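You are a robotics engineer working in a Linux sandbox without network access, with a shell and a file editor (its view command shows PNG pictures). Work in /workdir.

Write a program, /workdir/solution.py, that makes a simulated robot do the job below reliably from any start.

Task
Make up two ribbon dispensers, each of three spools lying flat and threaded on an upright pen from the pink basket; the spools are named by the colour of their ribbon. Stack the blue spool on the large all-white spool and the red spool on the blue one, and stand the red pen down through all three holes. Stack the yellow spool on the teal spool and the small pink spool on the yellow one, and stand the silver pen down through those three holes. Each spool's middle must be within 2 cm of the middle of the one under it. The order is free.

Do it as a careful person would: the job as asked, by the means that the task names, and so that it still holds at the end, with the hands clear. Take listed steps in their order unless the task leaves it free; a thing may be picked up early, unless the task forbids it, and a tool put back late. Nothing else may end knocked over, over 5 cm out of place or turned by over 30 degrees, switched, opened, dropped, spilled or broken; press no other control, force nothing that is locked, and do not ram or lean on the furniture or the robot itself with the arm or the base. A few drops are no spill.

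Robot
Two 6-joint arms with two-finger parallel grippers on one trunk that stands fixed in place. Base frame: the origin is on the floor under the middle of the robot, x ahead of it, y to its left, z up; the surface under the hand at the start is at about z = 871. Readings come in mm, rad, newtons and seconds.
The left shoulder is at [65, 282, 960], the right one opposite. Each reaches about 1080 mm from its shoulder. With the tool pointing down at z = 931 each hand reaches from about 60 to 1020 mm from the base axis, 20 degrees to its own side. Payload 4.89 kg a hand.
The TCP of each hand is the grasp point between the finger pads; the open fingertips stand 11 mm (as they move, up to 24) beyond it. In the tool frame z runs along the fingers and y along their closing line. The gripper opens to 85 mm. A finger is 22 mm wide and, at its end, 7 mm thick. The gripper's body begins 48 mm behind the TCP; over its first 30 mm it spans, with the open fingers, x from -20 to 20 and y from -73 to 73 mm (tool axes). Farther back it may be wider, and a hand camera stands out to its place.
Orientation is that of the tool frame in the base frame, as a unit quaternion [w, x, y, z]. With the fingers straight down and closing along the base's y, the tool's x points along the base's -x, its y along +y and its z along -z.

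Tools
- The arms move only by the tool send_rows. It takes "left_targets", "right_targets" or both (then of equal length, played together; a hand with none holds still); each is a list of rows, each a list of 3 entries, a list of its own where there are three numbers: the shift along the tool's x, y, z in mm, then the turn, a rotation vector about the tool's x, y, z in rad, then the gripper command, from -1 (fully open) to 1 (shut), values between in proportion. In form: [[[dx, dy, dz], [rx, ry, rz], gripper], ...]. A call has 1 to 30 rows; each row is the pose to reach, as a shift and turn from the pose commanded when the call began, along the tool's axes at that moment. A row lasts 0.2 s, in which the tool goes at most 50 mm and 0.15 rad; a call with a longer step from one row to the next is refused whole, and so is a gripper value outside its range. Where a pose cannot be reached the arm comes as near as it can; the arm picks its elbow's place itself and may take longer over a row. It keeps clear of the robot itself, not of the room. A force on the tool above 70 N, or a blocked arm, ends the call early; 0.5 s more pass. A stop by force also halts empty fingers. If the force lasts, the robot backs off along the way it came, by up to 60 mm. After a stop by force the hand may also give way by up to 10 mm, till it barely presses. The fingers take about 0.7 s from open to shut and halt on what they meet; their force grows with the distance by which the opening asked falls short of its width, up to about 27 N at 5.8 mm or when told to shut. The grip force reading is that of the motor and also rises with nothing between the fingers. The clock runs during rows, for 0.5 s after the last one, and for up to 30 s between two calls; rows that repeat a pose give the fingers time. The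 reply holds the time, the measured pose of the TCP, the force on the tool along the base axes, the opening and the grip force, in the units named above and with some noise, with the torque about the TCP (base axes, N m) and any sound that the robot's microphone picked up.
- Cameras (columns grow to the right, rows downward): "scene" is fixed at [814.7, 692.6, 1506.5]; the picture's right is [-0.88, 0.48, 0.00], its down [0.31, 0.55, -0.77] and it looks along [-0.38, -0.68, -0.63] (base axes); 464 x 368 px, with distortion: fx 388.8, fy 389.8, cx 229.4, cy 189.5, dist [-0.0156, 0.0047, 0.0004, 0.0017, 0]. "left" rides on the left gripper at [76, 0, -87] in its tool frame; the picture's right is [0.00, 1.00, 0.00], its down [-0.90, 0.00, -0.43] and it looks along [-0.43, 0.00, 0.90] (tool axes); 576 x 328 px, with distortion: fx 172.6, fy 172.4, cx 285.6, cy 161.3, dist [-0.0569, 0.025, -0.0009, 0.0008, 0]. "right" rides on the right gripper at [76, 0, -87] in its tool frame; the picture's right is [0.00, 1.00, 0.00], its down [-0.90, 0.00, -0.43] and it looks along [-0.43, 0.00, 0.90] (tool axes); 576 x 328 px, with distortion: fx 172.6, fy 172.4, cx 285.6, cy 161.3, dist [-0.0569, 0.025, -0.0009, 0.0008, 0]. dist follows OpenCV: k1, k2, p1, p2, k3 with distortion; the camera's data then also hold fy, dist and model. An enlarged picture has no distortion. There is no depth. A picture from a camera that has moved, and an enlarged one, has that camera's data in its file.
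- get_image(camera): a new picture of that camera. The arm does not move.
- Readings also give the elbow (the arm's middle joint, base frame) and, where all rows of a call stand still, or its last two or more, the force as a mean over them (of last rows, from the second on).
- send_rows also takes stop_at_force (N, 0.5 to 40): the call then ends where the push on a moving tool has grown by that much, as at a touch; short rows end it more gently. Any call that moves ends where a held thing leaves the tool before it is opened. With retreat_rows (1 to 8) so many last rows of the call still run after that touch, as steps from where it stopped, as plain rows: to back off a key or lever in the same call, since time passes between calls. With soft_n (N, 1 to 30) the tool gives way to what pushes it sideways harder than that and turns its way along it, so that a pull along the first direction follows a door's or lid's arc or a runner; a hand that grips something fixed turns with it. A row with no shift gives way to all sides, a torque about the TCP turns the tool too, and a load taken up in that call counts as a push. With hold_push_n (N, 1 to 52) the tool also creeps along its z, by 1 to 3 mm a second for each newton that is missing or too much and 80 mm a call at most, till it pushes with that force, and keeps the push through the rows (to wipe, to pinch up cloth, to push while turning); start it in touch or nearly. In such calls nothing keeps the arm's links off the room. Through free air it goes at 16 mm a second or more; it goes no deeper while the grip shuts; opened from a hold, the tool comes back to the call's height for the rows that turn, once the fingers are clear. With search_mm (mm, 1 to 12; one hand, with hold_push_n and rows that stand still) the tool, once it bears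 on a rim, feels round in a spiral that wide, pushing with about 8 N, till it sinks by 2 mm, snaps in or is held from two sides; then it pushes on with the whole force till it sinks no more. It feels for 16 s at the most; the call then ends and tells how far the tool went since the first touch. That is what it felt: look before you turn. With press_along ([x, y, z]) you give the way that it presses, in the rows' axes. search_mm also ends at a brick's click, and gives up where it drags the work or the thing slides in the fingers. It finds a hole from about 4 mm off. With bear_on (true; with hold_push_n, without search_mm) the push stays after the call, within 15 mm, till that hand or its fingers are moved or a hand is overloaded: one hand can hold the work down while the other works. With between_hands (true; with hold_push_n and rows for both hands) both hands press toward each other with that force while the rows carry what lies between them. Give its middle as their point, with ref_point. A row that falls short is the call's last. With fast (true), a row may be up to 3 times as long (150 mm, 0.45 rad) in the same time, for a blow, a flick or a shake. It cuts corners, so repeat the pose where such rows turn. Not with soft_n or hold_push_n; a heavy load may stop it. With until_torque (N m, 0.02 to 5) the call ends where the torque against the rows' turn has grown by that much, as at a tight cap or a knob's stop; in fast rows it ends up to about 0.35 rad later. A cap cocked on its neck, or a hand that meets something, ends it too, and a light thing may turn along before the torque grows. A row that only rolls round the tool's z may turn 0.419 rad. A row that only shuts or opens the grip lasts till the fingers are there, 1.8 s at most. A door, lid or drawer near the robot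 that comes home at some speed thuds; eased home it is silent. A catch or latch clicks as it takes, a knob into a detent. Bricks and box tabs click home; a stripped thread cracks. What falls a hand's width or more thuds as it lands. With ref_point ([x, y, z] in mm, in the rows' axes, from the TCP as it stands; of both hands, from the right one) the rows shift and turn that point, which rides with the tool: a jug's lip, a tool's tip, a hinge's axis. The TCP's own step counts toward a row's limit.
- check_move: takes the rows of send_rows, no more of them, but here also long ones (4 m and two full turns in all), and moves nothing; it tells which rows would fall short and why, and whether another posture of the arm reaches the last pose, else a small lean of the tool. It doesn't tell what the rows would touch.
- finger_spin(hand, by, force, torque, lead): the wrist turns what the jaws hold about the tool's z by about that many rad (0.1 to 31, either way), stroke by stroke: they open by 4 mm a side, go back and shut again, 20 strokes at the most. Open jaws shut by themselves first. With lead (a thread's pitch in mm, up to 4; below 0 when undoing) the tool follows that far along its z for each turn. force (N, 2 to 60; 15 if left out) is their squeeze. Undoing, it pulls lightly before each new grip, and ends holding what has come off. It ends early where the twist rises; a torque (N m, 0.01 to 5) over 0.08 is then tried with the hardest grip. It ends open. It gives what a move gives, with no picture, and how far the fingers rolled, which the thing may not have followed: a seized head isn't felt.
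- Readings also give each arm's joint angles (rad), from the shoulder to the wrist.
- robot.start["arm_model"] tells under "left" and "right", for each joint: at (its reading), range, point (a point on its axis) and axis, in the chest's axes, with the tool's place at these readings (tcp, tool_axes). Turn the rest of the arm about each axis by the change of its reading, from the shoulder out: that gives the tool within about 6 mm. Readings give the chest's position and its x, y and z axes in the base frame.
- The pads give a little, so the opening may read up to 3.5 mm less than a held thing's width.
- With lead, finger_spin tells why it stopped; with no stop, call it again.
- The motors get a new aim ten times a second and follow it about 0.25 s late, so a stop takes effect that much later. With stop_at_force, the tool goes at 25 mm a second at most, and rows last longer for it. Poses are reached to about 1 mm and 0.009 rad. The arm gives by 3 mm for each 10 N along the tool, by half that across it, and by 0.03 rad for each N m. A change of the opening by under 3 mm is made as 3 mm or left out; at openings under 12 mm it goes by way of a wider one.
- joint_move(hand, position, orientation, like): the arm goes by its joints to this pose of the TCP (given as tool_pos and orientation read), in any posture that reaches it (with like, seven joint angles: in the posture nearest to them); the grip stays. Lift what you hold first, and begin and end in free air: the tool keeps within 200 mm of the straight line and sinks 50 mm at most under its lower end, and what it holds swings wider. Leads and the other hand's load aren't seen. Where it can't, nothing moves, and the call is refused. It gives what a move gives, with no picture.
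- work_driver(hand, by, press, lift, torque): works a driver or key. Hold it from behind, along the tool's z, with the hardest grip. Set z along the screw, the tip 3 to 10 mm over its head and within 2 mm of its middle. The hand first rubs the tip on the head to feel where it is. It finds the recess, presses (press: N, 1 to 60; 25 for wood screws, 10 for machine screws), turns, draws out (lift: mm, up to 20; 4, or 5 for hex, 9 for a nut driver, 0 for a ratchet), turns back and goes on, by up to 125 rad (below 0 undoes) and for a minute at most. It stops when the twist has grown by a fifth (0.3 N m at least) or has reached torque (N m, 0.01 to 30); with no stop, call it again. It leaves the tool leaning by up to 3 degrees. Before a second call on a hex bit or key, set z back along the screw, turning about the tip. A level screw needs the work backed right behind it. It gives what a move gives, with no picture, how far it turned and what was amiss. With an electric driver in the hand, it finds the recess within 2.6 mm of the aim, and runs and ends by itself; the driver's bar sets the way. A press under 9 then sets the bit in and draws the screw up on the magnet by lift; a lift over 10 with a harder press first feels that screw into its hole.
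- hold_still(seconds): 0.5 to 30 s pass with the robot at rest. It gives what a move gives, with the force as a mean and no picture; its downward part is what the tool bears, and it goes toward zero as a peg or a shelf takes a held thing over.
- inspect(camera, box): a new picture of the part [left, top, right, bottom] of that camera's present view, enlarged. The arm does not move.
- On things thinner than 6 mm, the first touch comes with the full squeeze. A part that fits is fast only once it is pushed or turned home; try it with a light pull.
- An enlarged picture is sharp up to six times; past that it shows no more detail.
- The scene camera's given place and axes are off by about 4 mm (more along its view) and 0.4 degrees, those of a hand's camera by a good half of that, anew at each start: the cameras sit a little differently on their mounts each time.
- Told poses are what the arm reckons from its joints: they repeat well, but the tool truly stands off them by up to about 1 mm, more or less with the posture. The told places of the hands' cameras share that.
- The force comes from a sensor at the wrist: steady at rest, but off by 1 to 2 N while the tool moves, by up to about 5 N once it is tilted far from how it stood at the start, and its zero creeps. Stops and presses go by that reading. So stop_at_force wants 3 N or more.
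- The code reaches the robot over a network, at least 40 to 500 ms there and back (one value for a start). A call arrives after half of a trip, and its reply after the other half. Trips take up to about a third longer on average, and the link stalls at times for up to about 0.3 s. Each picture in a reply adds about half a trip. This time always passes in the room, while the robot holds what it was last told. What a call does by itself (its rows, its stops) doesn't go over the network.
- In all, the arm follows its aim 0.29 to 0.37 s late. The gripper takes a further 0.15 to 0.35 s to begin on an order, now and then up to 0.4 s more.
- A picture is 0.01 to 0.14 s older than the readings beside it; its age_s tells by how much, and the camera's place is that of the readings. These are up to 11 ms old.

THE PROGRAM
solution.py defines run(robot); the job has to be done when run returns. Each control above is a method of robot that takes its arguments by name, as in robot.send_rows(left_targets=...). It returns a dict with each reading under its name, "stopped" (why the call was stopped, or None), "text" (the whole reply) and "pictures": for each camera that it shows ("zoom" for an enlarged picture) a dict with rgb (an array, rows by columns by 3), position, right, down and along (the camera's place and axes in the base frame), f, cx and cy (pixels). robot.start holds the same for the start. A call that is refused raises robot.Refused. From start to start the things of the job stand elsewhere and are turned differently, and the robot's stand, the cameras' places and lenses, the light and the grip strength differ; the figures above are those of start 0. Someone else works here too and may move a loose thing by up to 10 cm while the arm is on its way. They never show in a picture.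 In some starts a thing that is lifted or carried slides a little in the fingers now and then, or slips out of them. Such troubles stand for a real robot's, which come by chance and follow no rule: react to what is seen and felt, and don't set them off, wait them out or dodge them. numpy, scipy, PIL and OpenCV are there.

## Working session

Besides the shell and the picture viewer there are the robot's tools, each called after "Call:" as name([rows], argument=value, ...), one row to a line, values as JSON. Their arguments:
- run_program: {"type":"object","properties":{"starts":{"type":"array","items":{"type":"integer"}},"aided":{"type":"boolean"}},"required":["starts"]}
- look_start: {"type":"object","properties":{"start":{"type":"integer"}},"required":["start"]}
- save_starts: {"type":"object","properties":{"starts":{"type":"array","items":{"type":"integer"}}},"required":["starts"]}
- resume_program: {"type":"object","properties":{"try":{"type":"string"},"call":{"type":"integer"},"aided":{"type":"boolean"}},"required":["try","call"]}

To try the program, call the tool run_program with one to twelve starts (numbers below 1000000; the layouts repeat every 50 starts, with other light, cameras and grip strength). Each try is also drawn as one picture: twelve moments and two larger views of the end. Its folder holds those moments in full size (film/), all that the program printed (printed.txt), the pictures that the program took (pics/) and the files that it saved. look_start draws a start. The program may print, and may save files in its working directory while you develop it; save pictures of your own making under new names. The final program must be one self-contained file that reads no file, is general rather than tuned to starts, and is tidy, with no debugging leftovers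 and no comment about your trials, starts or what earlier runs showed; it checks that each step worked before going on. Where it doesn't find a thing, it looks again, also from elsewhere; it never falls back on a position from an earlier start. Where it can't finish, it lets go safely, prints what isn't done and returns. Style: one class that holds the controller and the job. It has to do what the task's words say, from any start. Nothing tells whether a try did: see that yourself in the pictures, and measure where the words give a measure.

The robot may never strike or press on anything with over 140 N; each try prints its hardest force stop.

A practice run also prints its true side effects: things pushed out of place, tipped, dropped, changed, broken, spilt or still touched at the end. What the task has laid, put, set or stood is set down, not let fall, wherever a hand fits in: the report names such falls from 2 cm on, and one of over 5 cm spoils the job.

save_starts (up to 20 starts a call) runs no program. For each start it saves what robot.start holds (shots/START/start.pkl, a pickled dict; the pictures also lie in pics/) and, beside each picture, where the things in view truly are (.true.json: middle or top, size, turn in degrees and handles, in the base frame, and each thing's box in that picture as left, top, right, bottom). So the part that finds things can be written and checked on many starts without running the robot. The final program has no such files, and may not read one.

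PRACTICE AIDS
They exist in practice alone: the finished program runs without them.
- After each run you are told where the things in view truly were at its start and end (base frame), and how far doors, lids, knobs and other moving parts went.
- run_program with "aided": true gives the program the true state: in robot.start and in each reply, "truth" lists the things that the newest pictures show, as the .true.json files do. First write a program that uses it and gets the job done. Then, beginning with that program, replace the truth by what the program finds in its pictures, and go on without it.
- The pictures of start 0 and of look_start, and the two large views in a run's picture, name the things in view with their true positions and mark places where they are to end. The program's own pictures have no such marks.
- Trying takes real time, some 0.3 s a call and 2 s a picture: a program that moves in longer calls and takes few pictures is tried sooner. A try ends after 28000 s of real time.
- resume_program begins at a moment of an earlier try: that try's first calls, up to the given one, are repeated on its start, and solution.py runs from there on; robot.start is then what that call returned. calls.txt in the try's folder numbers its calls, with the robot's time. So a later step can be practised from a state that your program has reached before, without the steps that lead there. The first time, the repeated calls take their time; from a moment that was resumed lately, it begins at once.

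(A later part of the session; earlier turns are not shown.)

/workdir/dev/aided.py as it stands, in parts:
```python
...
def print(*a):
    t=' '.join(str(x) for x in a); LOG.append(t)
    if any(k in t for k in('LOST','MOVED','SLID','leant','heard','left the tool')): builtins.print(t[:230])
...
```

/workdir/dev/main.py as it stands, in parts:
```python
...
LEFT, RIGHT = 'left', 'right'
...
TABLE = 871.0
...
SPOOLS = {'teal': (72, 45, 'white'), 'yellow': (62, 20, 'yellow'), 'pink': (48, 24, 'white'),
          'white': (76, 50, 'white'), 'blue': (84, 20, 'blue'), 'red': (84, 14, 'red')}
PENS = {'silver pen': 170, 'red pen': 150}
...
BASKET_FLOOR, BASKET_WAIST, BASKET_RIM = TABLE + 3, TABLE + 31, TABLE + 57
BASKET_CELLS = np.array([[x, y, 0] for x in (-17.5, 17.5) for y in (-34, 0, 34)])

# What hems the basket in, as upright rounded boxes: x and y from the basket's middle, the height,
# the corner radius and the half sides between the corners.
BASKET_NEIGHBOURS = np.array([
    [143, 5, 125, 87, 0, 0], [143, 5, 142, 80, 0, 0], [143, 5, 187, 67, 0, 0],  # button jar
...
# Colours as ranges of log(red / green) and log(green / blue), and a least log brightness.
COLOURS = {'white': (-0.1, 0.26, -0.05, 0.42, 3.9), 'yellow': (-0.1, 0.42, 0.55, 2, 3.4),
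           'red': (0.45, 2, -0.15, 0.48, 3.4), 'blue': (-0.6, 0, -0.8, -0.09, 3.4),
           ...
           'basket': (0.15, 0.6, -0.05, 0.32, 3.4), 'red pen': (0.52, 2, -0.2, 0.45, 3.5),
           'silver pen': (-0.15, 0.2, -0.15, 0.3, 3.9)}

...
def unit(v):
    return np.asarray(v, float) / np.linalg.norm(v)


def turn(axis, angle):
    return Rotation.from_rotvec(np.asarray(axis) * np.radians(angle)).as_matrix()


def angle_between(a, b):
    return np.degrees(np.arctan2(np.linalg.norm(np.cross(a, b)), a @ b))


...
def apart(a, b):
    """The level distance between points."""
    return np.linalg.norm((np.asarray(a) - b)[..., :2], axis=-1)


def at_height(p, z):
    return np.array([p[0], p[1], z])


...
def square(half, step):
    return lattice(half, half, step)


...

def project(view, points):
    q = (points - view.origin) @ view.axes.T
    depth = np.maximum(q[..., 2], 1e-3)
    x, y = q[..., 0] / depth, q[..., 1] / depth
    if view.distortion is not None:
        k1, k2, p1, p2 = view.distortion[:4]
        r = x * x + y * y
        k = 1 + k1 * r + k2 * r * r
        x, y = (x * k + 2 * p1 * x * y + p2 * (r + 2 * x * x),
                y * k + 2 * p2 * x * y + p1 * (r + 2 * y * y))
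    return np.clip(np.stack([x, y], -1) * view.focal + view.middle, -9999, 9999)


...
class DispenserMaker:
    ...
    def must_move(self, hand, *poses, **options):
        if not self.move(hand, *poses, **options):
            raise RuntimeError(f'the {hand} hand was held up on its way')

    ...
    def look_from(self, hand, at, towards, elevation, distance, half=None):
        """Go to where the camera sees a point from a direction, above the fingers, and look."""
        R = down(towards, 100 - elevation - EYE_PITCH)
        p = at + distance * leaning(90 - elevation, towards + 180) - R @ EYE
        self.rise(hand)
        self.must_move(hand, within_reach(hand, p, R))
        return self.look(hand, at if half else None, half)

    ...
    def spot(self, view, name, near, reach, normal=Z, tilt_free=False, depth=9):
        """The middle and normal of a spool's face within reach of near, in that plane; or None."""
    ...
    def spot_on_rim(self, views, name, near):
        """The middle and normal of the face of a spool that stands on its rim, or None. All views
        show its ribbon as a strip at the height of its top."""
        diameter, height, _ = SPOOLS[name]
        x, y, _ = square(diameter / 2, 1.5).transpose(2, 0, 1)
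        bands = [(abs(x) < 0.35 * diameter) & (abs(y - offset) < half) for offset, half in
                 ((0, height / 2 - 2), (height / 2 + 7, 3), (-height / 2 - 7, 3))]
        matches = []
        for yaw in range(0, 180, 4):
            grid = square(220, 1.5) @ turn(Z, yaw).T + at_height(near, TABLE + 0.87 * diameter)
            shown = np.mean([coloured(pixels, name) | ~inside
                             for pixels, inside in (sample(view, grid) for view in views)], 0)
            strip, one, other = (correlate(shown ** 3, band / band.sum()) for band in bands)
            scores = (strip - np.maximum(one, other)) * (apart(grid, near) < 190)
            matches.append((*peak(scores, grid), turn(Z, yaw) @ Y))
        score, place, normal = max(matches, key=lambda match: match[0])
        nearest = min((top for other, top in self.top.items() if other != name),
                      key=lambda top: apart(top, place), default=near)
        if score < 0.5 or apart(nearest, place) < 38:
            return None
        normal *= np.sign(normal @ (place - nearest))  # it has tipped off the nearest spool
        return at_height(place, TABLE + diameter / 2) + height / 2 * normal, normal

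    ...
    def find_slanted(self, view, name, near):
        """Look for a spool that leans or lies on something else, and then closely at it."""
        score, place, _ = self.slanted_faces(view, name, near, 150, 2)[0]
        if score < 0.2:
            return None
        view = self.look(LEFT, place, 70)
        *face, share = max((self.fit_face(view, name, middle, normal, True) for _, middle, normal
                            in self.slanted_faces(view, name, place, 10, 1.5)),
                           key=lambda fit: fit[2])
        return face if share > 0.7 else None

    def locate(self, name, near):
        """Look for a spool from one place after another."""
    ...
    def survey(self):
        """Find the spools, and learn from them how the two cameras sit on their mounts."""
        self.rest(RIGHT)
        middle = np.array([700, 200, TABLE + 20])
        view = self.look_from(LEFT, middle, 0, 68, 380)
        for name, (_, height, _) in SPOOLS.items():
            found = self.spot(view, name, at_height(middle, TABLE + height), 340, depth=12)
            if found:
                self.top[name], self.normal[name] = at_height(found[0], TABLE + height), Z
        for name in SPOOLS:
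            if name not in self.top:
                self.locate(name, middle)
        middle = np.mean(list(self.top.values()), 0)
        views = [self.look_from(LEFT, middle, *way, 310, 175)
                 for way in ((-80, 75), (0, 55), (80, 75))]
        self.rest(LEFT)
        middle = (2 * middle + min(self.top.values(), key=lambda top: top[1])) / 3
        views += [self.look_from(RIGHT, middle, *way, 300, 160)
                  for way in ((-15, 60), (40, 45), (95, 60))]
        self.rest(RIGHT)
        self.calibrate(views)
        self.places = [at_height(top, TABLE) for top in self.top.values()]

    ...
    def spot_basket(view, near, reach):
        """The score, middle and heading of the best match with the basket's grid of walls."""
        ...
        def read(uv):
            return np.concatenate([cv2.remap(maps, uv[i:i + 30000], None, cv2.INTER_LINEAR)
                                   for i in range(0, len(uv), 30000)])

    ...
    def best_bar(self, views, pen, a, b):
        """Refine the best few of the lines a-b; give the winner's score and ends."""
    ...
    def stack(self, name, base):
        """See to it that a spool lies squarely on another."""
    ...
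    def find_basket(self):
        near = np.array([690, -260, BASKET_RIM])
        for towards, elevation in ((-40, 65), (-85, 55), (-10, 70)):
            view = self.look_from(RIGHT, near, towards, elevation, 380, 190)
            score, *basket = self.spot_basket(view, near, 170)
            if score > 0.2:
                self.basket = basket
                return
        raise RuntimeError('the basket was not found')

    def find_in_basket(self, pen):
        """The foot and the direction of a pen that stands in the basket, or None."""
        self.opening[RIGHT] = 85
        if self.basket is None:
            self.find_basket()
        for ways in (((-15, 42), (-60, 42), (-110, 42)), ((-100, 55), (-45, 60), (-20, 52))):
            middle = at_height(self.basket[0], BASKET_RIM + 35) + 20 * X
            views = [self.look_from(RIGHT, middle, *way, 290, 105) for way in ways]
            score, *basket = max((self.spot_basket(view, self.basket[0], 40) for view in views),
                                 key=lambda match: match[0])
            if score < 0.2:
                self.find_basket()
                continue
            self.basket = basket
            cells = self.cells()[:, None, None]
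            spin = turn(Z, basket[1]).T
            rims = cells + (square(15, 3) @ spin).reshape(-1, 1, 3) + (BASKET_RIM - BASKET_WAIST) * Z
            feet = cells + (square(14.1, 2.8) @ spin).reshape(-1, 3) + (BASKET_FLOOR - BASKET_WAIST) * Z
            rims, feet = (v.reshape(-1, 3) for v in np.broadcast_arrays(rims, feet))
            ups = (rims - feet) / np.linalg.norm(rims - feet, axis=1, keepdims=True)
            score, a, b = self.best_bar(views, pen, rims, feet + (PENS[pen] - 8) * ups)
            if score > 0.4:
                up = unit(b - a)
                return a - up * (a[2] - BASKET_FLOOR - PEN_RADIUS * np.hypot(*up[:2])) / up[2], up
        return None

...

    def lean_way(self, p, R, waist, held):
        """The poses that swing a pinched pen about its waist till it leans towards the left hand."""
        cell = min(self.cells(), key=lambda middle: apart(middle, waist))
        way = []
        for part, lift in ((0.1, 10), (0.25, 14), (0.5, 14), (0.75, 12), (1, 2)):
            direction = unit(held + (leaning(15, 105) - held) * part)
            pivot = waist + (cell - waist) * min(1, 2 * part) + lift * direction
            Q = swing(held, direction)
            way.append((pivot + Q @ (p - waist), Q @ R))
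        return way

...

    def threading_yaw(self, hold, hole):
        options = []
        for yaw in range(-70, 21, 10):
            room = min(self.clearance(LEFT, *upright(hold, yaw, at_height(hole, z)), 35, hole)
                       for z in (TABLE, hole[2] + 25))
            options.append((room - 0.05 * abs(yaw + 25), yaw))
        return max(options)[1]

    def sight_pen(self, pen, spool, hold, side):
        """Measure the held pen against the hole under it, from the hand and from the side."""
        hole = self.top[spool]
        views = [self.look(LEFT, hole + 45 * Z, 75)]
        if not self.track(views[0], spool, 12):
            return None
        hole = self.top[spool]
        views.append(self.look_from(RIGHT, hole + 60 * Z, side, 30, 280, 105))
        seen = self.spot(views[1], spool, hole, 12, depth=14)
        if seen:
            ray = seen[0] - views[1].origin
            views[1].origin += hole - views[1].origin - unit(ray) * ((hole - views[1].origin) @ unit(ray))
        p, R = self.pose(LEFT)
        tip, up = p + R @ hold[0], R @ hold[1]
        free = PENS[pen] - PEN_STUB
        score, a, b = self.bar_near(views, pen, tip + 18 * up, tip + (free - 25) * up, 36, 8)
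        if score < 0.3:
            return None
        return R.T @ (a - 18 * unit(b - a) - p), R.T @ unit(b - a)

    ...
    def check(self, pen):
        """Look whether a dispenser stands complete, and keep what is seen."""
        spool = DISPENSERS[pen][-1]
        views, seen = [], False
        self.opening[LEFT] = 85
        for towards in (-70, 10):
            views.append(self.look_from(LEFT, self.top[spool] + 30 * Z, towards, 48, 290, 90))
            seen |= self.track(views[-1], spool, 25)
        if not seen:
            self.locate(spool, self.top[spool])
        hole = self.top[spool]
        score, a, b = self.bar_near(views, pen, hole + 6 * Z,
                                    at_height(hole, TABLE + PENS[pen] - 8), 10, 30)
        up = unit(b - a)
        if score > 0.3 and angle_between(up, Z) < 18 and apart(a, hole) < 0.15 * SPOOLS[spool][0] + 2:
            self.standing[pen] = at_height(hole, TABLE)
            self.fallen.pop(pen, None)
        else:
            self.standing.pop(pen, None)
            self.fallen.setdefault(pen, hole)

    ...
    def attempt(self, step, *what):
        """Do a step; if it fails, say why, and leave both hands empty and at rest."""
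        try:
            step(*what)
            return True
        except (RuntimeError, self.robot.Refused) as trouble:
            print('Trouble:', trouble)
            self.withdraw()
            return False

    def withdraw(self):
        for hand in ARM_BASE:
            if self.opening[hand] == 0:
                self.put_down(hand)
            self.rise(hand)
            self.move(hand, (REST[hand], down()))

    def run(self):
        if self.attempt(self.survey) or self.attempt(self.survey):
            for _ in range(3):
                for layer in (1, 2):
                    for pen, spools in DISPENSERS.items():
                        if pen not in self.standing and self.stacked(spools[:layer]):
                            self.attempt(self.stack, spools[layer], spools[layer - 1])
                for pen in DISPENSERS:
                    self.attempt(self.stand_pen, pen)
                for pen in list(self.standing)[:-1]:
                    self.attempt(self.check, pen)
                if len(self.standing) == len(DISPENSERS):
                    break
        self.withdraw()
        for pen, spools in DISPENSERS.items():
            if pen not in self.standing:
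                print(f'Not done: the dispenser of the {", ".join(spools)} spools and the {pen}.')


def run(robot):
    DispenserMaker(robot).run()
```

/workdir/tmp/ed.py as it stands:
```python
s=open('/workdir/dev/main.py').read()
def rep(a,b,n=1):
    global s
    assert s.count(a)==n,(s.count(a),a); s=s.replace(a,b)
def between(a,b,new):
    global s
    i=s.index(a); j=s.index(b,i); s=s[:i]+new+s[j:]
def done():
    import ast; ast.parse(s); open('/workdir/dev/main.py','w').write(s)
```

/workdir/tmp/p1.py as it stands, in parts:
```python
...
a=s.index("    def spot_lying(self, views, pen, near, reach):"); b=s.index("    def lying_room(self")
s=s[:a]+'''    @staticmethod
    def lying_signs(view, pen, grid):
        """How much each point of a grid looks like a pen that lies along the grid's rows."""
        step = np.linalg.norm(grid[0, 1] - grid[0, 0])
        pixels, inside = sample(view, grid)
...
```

```bash
cd /workdir; cat > tmp/e1.py <<'E'
from ed import *
rep("'silver pen': (-0.15, 0.2, -0.15, 0.3, 3.9)}","'silver pen': (-0.15, 0.3, -0.15, 0.38, 3.8)}")
rep("'white': (-0.1, 0.26, -0.05, 0.42, 3.9)","'white': (-0.12, 0.26, -0.08, 0.42, 3.9)")
rep("            if score > 0.4:\n                up = unit(b - a)","            if score > 0.37:\n                up = unit(b - a)")
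rep("if score > 0.3 and angle_between(up, Z) < 18","if score > 0.4 and angle_between(up, Z) < 18")
rep("            if score > 0.2:\n                self.basket = basket","            if score > 0.25:\n                self.basket = basket")
rep("            if score < 0.2:\n                self.find_basket()","            if score < 0.25:\n                self.find_basket()")
done()
E
cd tmp; ../dev/py e1.py; cd ..; ls runs | cut -c1-3 | uniq -c | tr '\n' ' '; echo; grep -l . runs/*/log.txt | while read f; do grep -h 'stopped\|HARNESS\|left the\|slip' $f | grep -v 'as was asked\|HARNESS' | cut -c1-260 | sed "s|^|$(echo $f | cut -d/ -f2) |"; done | head -50
```

```text
      1 003       1 004       1 005       1 006       1 007       4 008       8 009       2 010      12 011      12 012      12 013      12 014       8 015       8 016      12 017 
009_start10 260.7 left [ 811.9 -214.7 1020.1] e [-0.37  8.53 39.88] [ -8. -24.  -1.] F [-0.6, 3.2, -2.3] w 34.8 0.1 stopped in row 2 (left hand): the arm was blocked (forearm on something outside); the commanded pose is now the measured one ['the left forearm leant on som
009_start9 210.4 left [708.6 -71.9 996.7] e [-6.27  6.38 18.57] [-2. -1.  5.] F [0.3, 0.5, 0.3] w 35.1 0.2 stopped in row 15 (left hand): the arm was blocked (forearm on something outside); the commanded pose is now the measured one ['the left forearm leant on something,
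009_start9 213.8 left [ 720.8 -102.8  999.8] e [-5.85 23.24 30.63] [ -1. -11.   8.] F [-0.4, 0.9, -0.2] w 35.1 0.0 stopped in row 2 (left hand): the arm was blocked (forearm on something outside); the commanded pose is now the measured one ['the left forearm leant on som
009_start9 220.3 left [ 686.5 -211.4 1073.5] e [-11.64  10.22 -47.15] [-84.  13.   1.] F [-4.1, 2.9, -0.7] w 3.3 2.2 stopped in row 21 (left hand): the force on the tool passed its limit at 73 N (the readings are from after the stop) (hand on the other arm); the comm ['h
011_start23 #57 107.4 l [610.1, 142.7, 983.3] F [-0.4, 0.0, -0.2] w 24.8 rows 16  stopped in row 8 (left hand): the held thing left the tool; the commanded pose is now the measured one 
012_start58 #581 1209.9 l [633.1, 14.0, 1036.3] F [-0.5, -0.6, -0.3] w 0.0 rows 13  stopped in row 8 (left hand): the held thing left the tool; the commanded pose is now the measured one ['heard: thud']
013_start62 #131 286.4 l [756.7, -116.9, 1024.6] F [0.3, -1.3, 1.4] w 0.0 rows 13  stopped in row 5 (left hand): the held thing left the tool; the commanded pose is now the measured one 
013_start63 #177 415.8 l [567.3, 207.3, 1026.9] F [0.3, 0.1, -0.1] w 0.0 rows 26  stopped in row 21 (left hand): the held thing left the tool; the commanded pose is now the measured one ['heard: thud, thud']
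013_start63 #200 482.7 l [572.0, 229.8, 1093.1] F [0.7, 0.3, 0.1] w 0.0 rows 30  stopped in row 28 (left hand): the held thing left the tool; the commanded pose is now the measured one ['heard: thud']
013_start66 #236 466.2 l [516.8, 269.6, 1036.0] F [-0.5, 1.7, 1.4] w 0.0 rows 15  stopped in row 9 (left hand): the held thing left the tool; the commanded pose is now the measured one 
015_start108 #99 227.9 l [791.8, 254.5, 1090.5] F [-0.4, -0.7, 0.1] w 0.0 rows 30  stopped in row 24 (left hand): the held thing left the tool; the commanded pose is now the measured one ['heard: thud']
017_start123 #57 125.4 l [598.9, 147.5, 984.1] F [0.3, -0.3, 0.3] w 0.0 rows 16  stopped in row 8 (left hand): the held thing left the tool; the commanded pose is now the measured one 
```

```bash
cd /workdir; awk 'length>100{print FILENAME":"FNR": "length" "$0}' dev/main.py; cat > tmp/unused.py <<'E'
import ast,re,collections
src=open('/workdir/dev/main.py').read(); t=ast.parse(src)
names=collections.Counter(re.findall(r'\w+',src))
for n in ast.walk(t):
    if isinstance(n,ast.FunctionDef):
        if names[n.name]<2: print('unused function',n.name)
        st={x.id for x in ast.walk(n) if isinstance(x,ast.Name) and isinstance(x.ctx,ast.Store)}|{a.arg for a in n.args.args}
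        ld={x.id for x in ast.walk(n) if isinstance(x,ast.Name) and isinstance(x.ctx,ast.Load)}
        if st-ld-{'_'}: print(n.name,'unused',st-ld-{'_'})
        if not ast.get_docstring(n) and n.end_lineno-n.lineno>5: print('   no doc',n.name,n.end_lineno-n.lineno)
for n in t.body:
    if isinstance(n,ast.Assign):
        for x in ast.walk(n.targets[0]):
            if isinstance(x,ast.Name) and names[x.id]<2: print('unused const',x.id)
E
dev/py tmp/unused.py; cat dev/h2.py dev/mk.sh tmp/s1.py
```

```text
dev/main.py:1001: 101             rims = cells + (square(15, 3) @ spin).reshape(-1, 1, 3) + (BASKET_RIM - BASKET_WAIST) * Z
dev/main.py:1002: 104             feet = cells + (square(14.1, 2.8) @ spin).reshape(-1, 3) + (BASKET_FLOOR - BASKET_WAIST) * Z
dev/main.py:1016: 101         """The poses that swing a pinched pen about its waist till it leans towards the left hand."""
dev/main.py:1082: 101         self.must_move(LEFT, (at_height(ready + 80 * Y, 1130), R), (ready, R), (p - 45 * R[:, 2], R))
dev/main.py:1293: 106             views[1].origin += hole - views[1].origin - unit(ray) * ((hole - views[1].origin) @ unit(ray))
dev/main.py:1303: 102         """Bring the held pen down through its stack; give the hold and whether it is on the table."""
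dev/main.py:1372: 102         if score > 0.4 and angle_between(up, Z) < 18 and apart(a, hole) < 0.15 * SPOOLS[spool][0] + 2:
   no doc project 10
unused function __init__
   no doc __init__ 13
pick_spool unused {'height'}
   no doc find_basket 8
   no doc threading_yaw 6
   no doc run 16
   no doc misses 9
   no doc merit 10

def plan_drops(g): return {p:g.uniform(60,620) for p in PENS}
#!/bin/sh
cd /workdir && cat dev/main.py dev/dbg.py $1 > solution.py && python -c "import ast;ast.parse(open('solution.py').read())" && echo built
import sys,re,glob
for f in sorted(glob.glob('/workdir/runs/%s*/log.txt'%sys.argv[1])):
    print('==',f.split('/')[-2]); on=0; n=0; last=''
    for l in open(f):
        l=l.rstrip()
        if 'HARNESS' in l: print(l[:45],l[-22:]); n=0; on=1; continue
        if not on: continue
        o=None
        if 'TRUE' in l and ' pen [' in l and 'basket' not in l: o='T '+l.split('TRUE')[1].split('[')[0]+l.split('->')[1]
        elif '= find_lying' in l: o='F '+re.sub(r'[()\[\] ]+',' ',l.split('->')[1])
        elif '> lay_pen' in l or '> thread' in l or '> withdraw' in l: o=l[:30]
        elif 'thud' in l: o='thud '+l[:45]
        if o and o!=last:
            n+=1; last=o
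            if n<int(sys.argv[2]): print('  ',o[:130])
```

```bash
cd /workdir; cat > tmp/e2.py <<'E'
from ed import *
rep("""BASKET_CELLS = np.array([[x, y, 0] for x in (-17.5, 17.5) for y in (-34, 0, 34)])
""","""BASKET_CELLS = np.array([[x, y, 0] for x in (-17.5, 17.5) for y in (-34, 0, 34)])

# Where the cameras look first: the left and the right part of the table.
SPOOL_SIDE, BASKET_SIDE = np.array([700, 200, TABLE + 20]), np.array([690, -260, BASKET_RIM])
""")
rep("""def project(view, points):
""","""def project(view, points):
    \"\"\"The pixels at which a view shows points.\"\"\"
""")
rep("""        middle = np.array([700, 200, TABLE + 20])
        view = self.look_from(LEFT, middle, 0, 68, 380)
        for name, (_, height, _) in SPOOLS.items():
            found = self.spot(view, name, at_height(middle, TABLE + height), 340, depth=12)
""","""        view = self.look_from(LEFT, SPOOL_SIDE, 0, 68, 380)
        for name, (_, height, _) in SPOOLS.items():
            found = self.spot(view, name, at_height(SPOOL_SIDE, TABLE + height), 340, depth=12)
""")
rep("                self.locate(name, middle)\n","                self.locate(name, SPOOL_SIDE)\n")
rep("""        diameter, height, _ = SPOOLS[name]
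        before = dict(self.top)
""","""        diameter = SPOOLS[name][0]
        before = dict(self.top)
""")
rep("""        near = np.array([690, -260, BASKET_RIM])
        for towards, elevation in ((-40, 65), (-85, 55), (-10, 70)):
            view = self.look_from(RIGHT, near, towards, elevation, 380, 190)
            score, *basket = self.spot_basket(view, near, 170)
""","""        \"\"\"Look for the basket from one place after another.\"\"\"
        for towards, elevation in ((-40, 65), (-85, 55), (-10, 70)):
            view = self.look_from(RIGHT, BASKET_SIDE, towards, elevation, 380, 190)
            score, *basket = self.spot_basket(view, BASKET_SIDE, 170)
""")
between("            cells = self.cells()[:, None, None]\n","            if score > 0.37:","""            score, a, b = self.best_bar(views, pen, *self.basket_lines(pen))
""")
rep("""    def lean_way(self, p, R, waist, held):
        \"\"\"The poses that swing a pinched pen about its waist till it leans towards the left hand.\"\"\"
""","""    def basket_lines(self, pen):
        \"\"\"Every way for a pen to stand in a cell, as a line from the rim to near its top.\"\"\"
        cells = self.cells()[:, None, None] - BASKET_WAIST * Z
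        spin = turn(Z, self.basket[1]).T
        rims = cells + (square(15, 3) @ spin).reshape(-1, 1, 3) + BASKET_RIM * Z
        feet = cells + (square(14.1, 2.8) @ spin).reshape(-1, 3) + BASKET_FLOOR * Z
        rims, feet = (v.reshape(-1, 3) for v in np.broadcast_arrays(rims, feet))
        ups = (rims - feet) / np.linalg.norm(rims - feet, axis=1, keepdims=True)
        return rims, feet + (PENS[pen] - 8) * ups

    def lean_way(self, p, R, waist, held):
        \"\"\"The poses that swing a pinched pen about its waist, over towards the left hand.\"\"\"
""")
rep("""        self.must_move(LEFT, (at_height(ready + 80 * Y, 1130), R), (ready, R), (p - 45 * R[:, 2], R))
""","""        self.must_move(LEFT, (at_height(ready + 80 * Y, 1130), R), (ready, R),
                       (p - 45 * R[:, 2], R))
""")
rep("""        if seen:
            ray = seen[0] - views[1].origin
            views[1].origin += hole - views[1].origin - unit(ray) * ((hole - views[1].origin) @ unit(ray))
""","""        if seen:  # shift the side view till both cameras agree on the hole
            ray = unit(seen[0] - views[1].origin)
            views[1].origin = hole - ray * ((hole - views[1].origin) @ ray)
""")
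rep("Bring the held pen down through its stack; give the hold and whether it is on the table.","Bring the held pen down through its stack; give the hold and whether it got there.")
rep("""    def threading_yaw(self, hold, hole):
""","""    def threading_yaw(self, hold, hole):
        \"\"\"The yaw at which the left hand has most room above and at a stack.\"\"\"
""")
rep("""        up = unit(b - a)
        if score > 0.4 and angle_between(up, Z) < 18 and apart(a, hole) < 0.15 * SPOOLS[spool][0] + 2:
""","""        in_hole = apart(a, hole) < 0.15 * SPOOLS[spool][0] + 2
        if score > 0.4 and in_hole and angle_between(b - a, Z) < 18:
""")
rep("""        except (RuntimeError, self.robot.Refused) as trouble:
""","""        except Exception as trouble:
""")
rep("""    def withdraw(self):
""","""    def withdraw(self):
        \"\"\"Set down what the hands hold, and take them clear.\"\"\"
""")
rep("""    def run(self):
""","""    def run(self):
        \"\"\"Stack the spools and stand the pens; go round again for whatever is left undone.\"\"\"
""")
done()
E
cd tmp; ../dev/py e2.py; cd ..; awk 'length>100{print FNR": "length}' dev/main.py; sh dev/mk.sh dev/h2.py
```

```text
built
```

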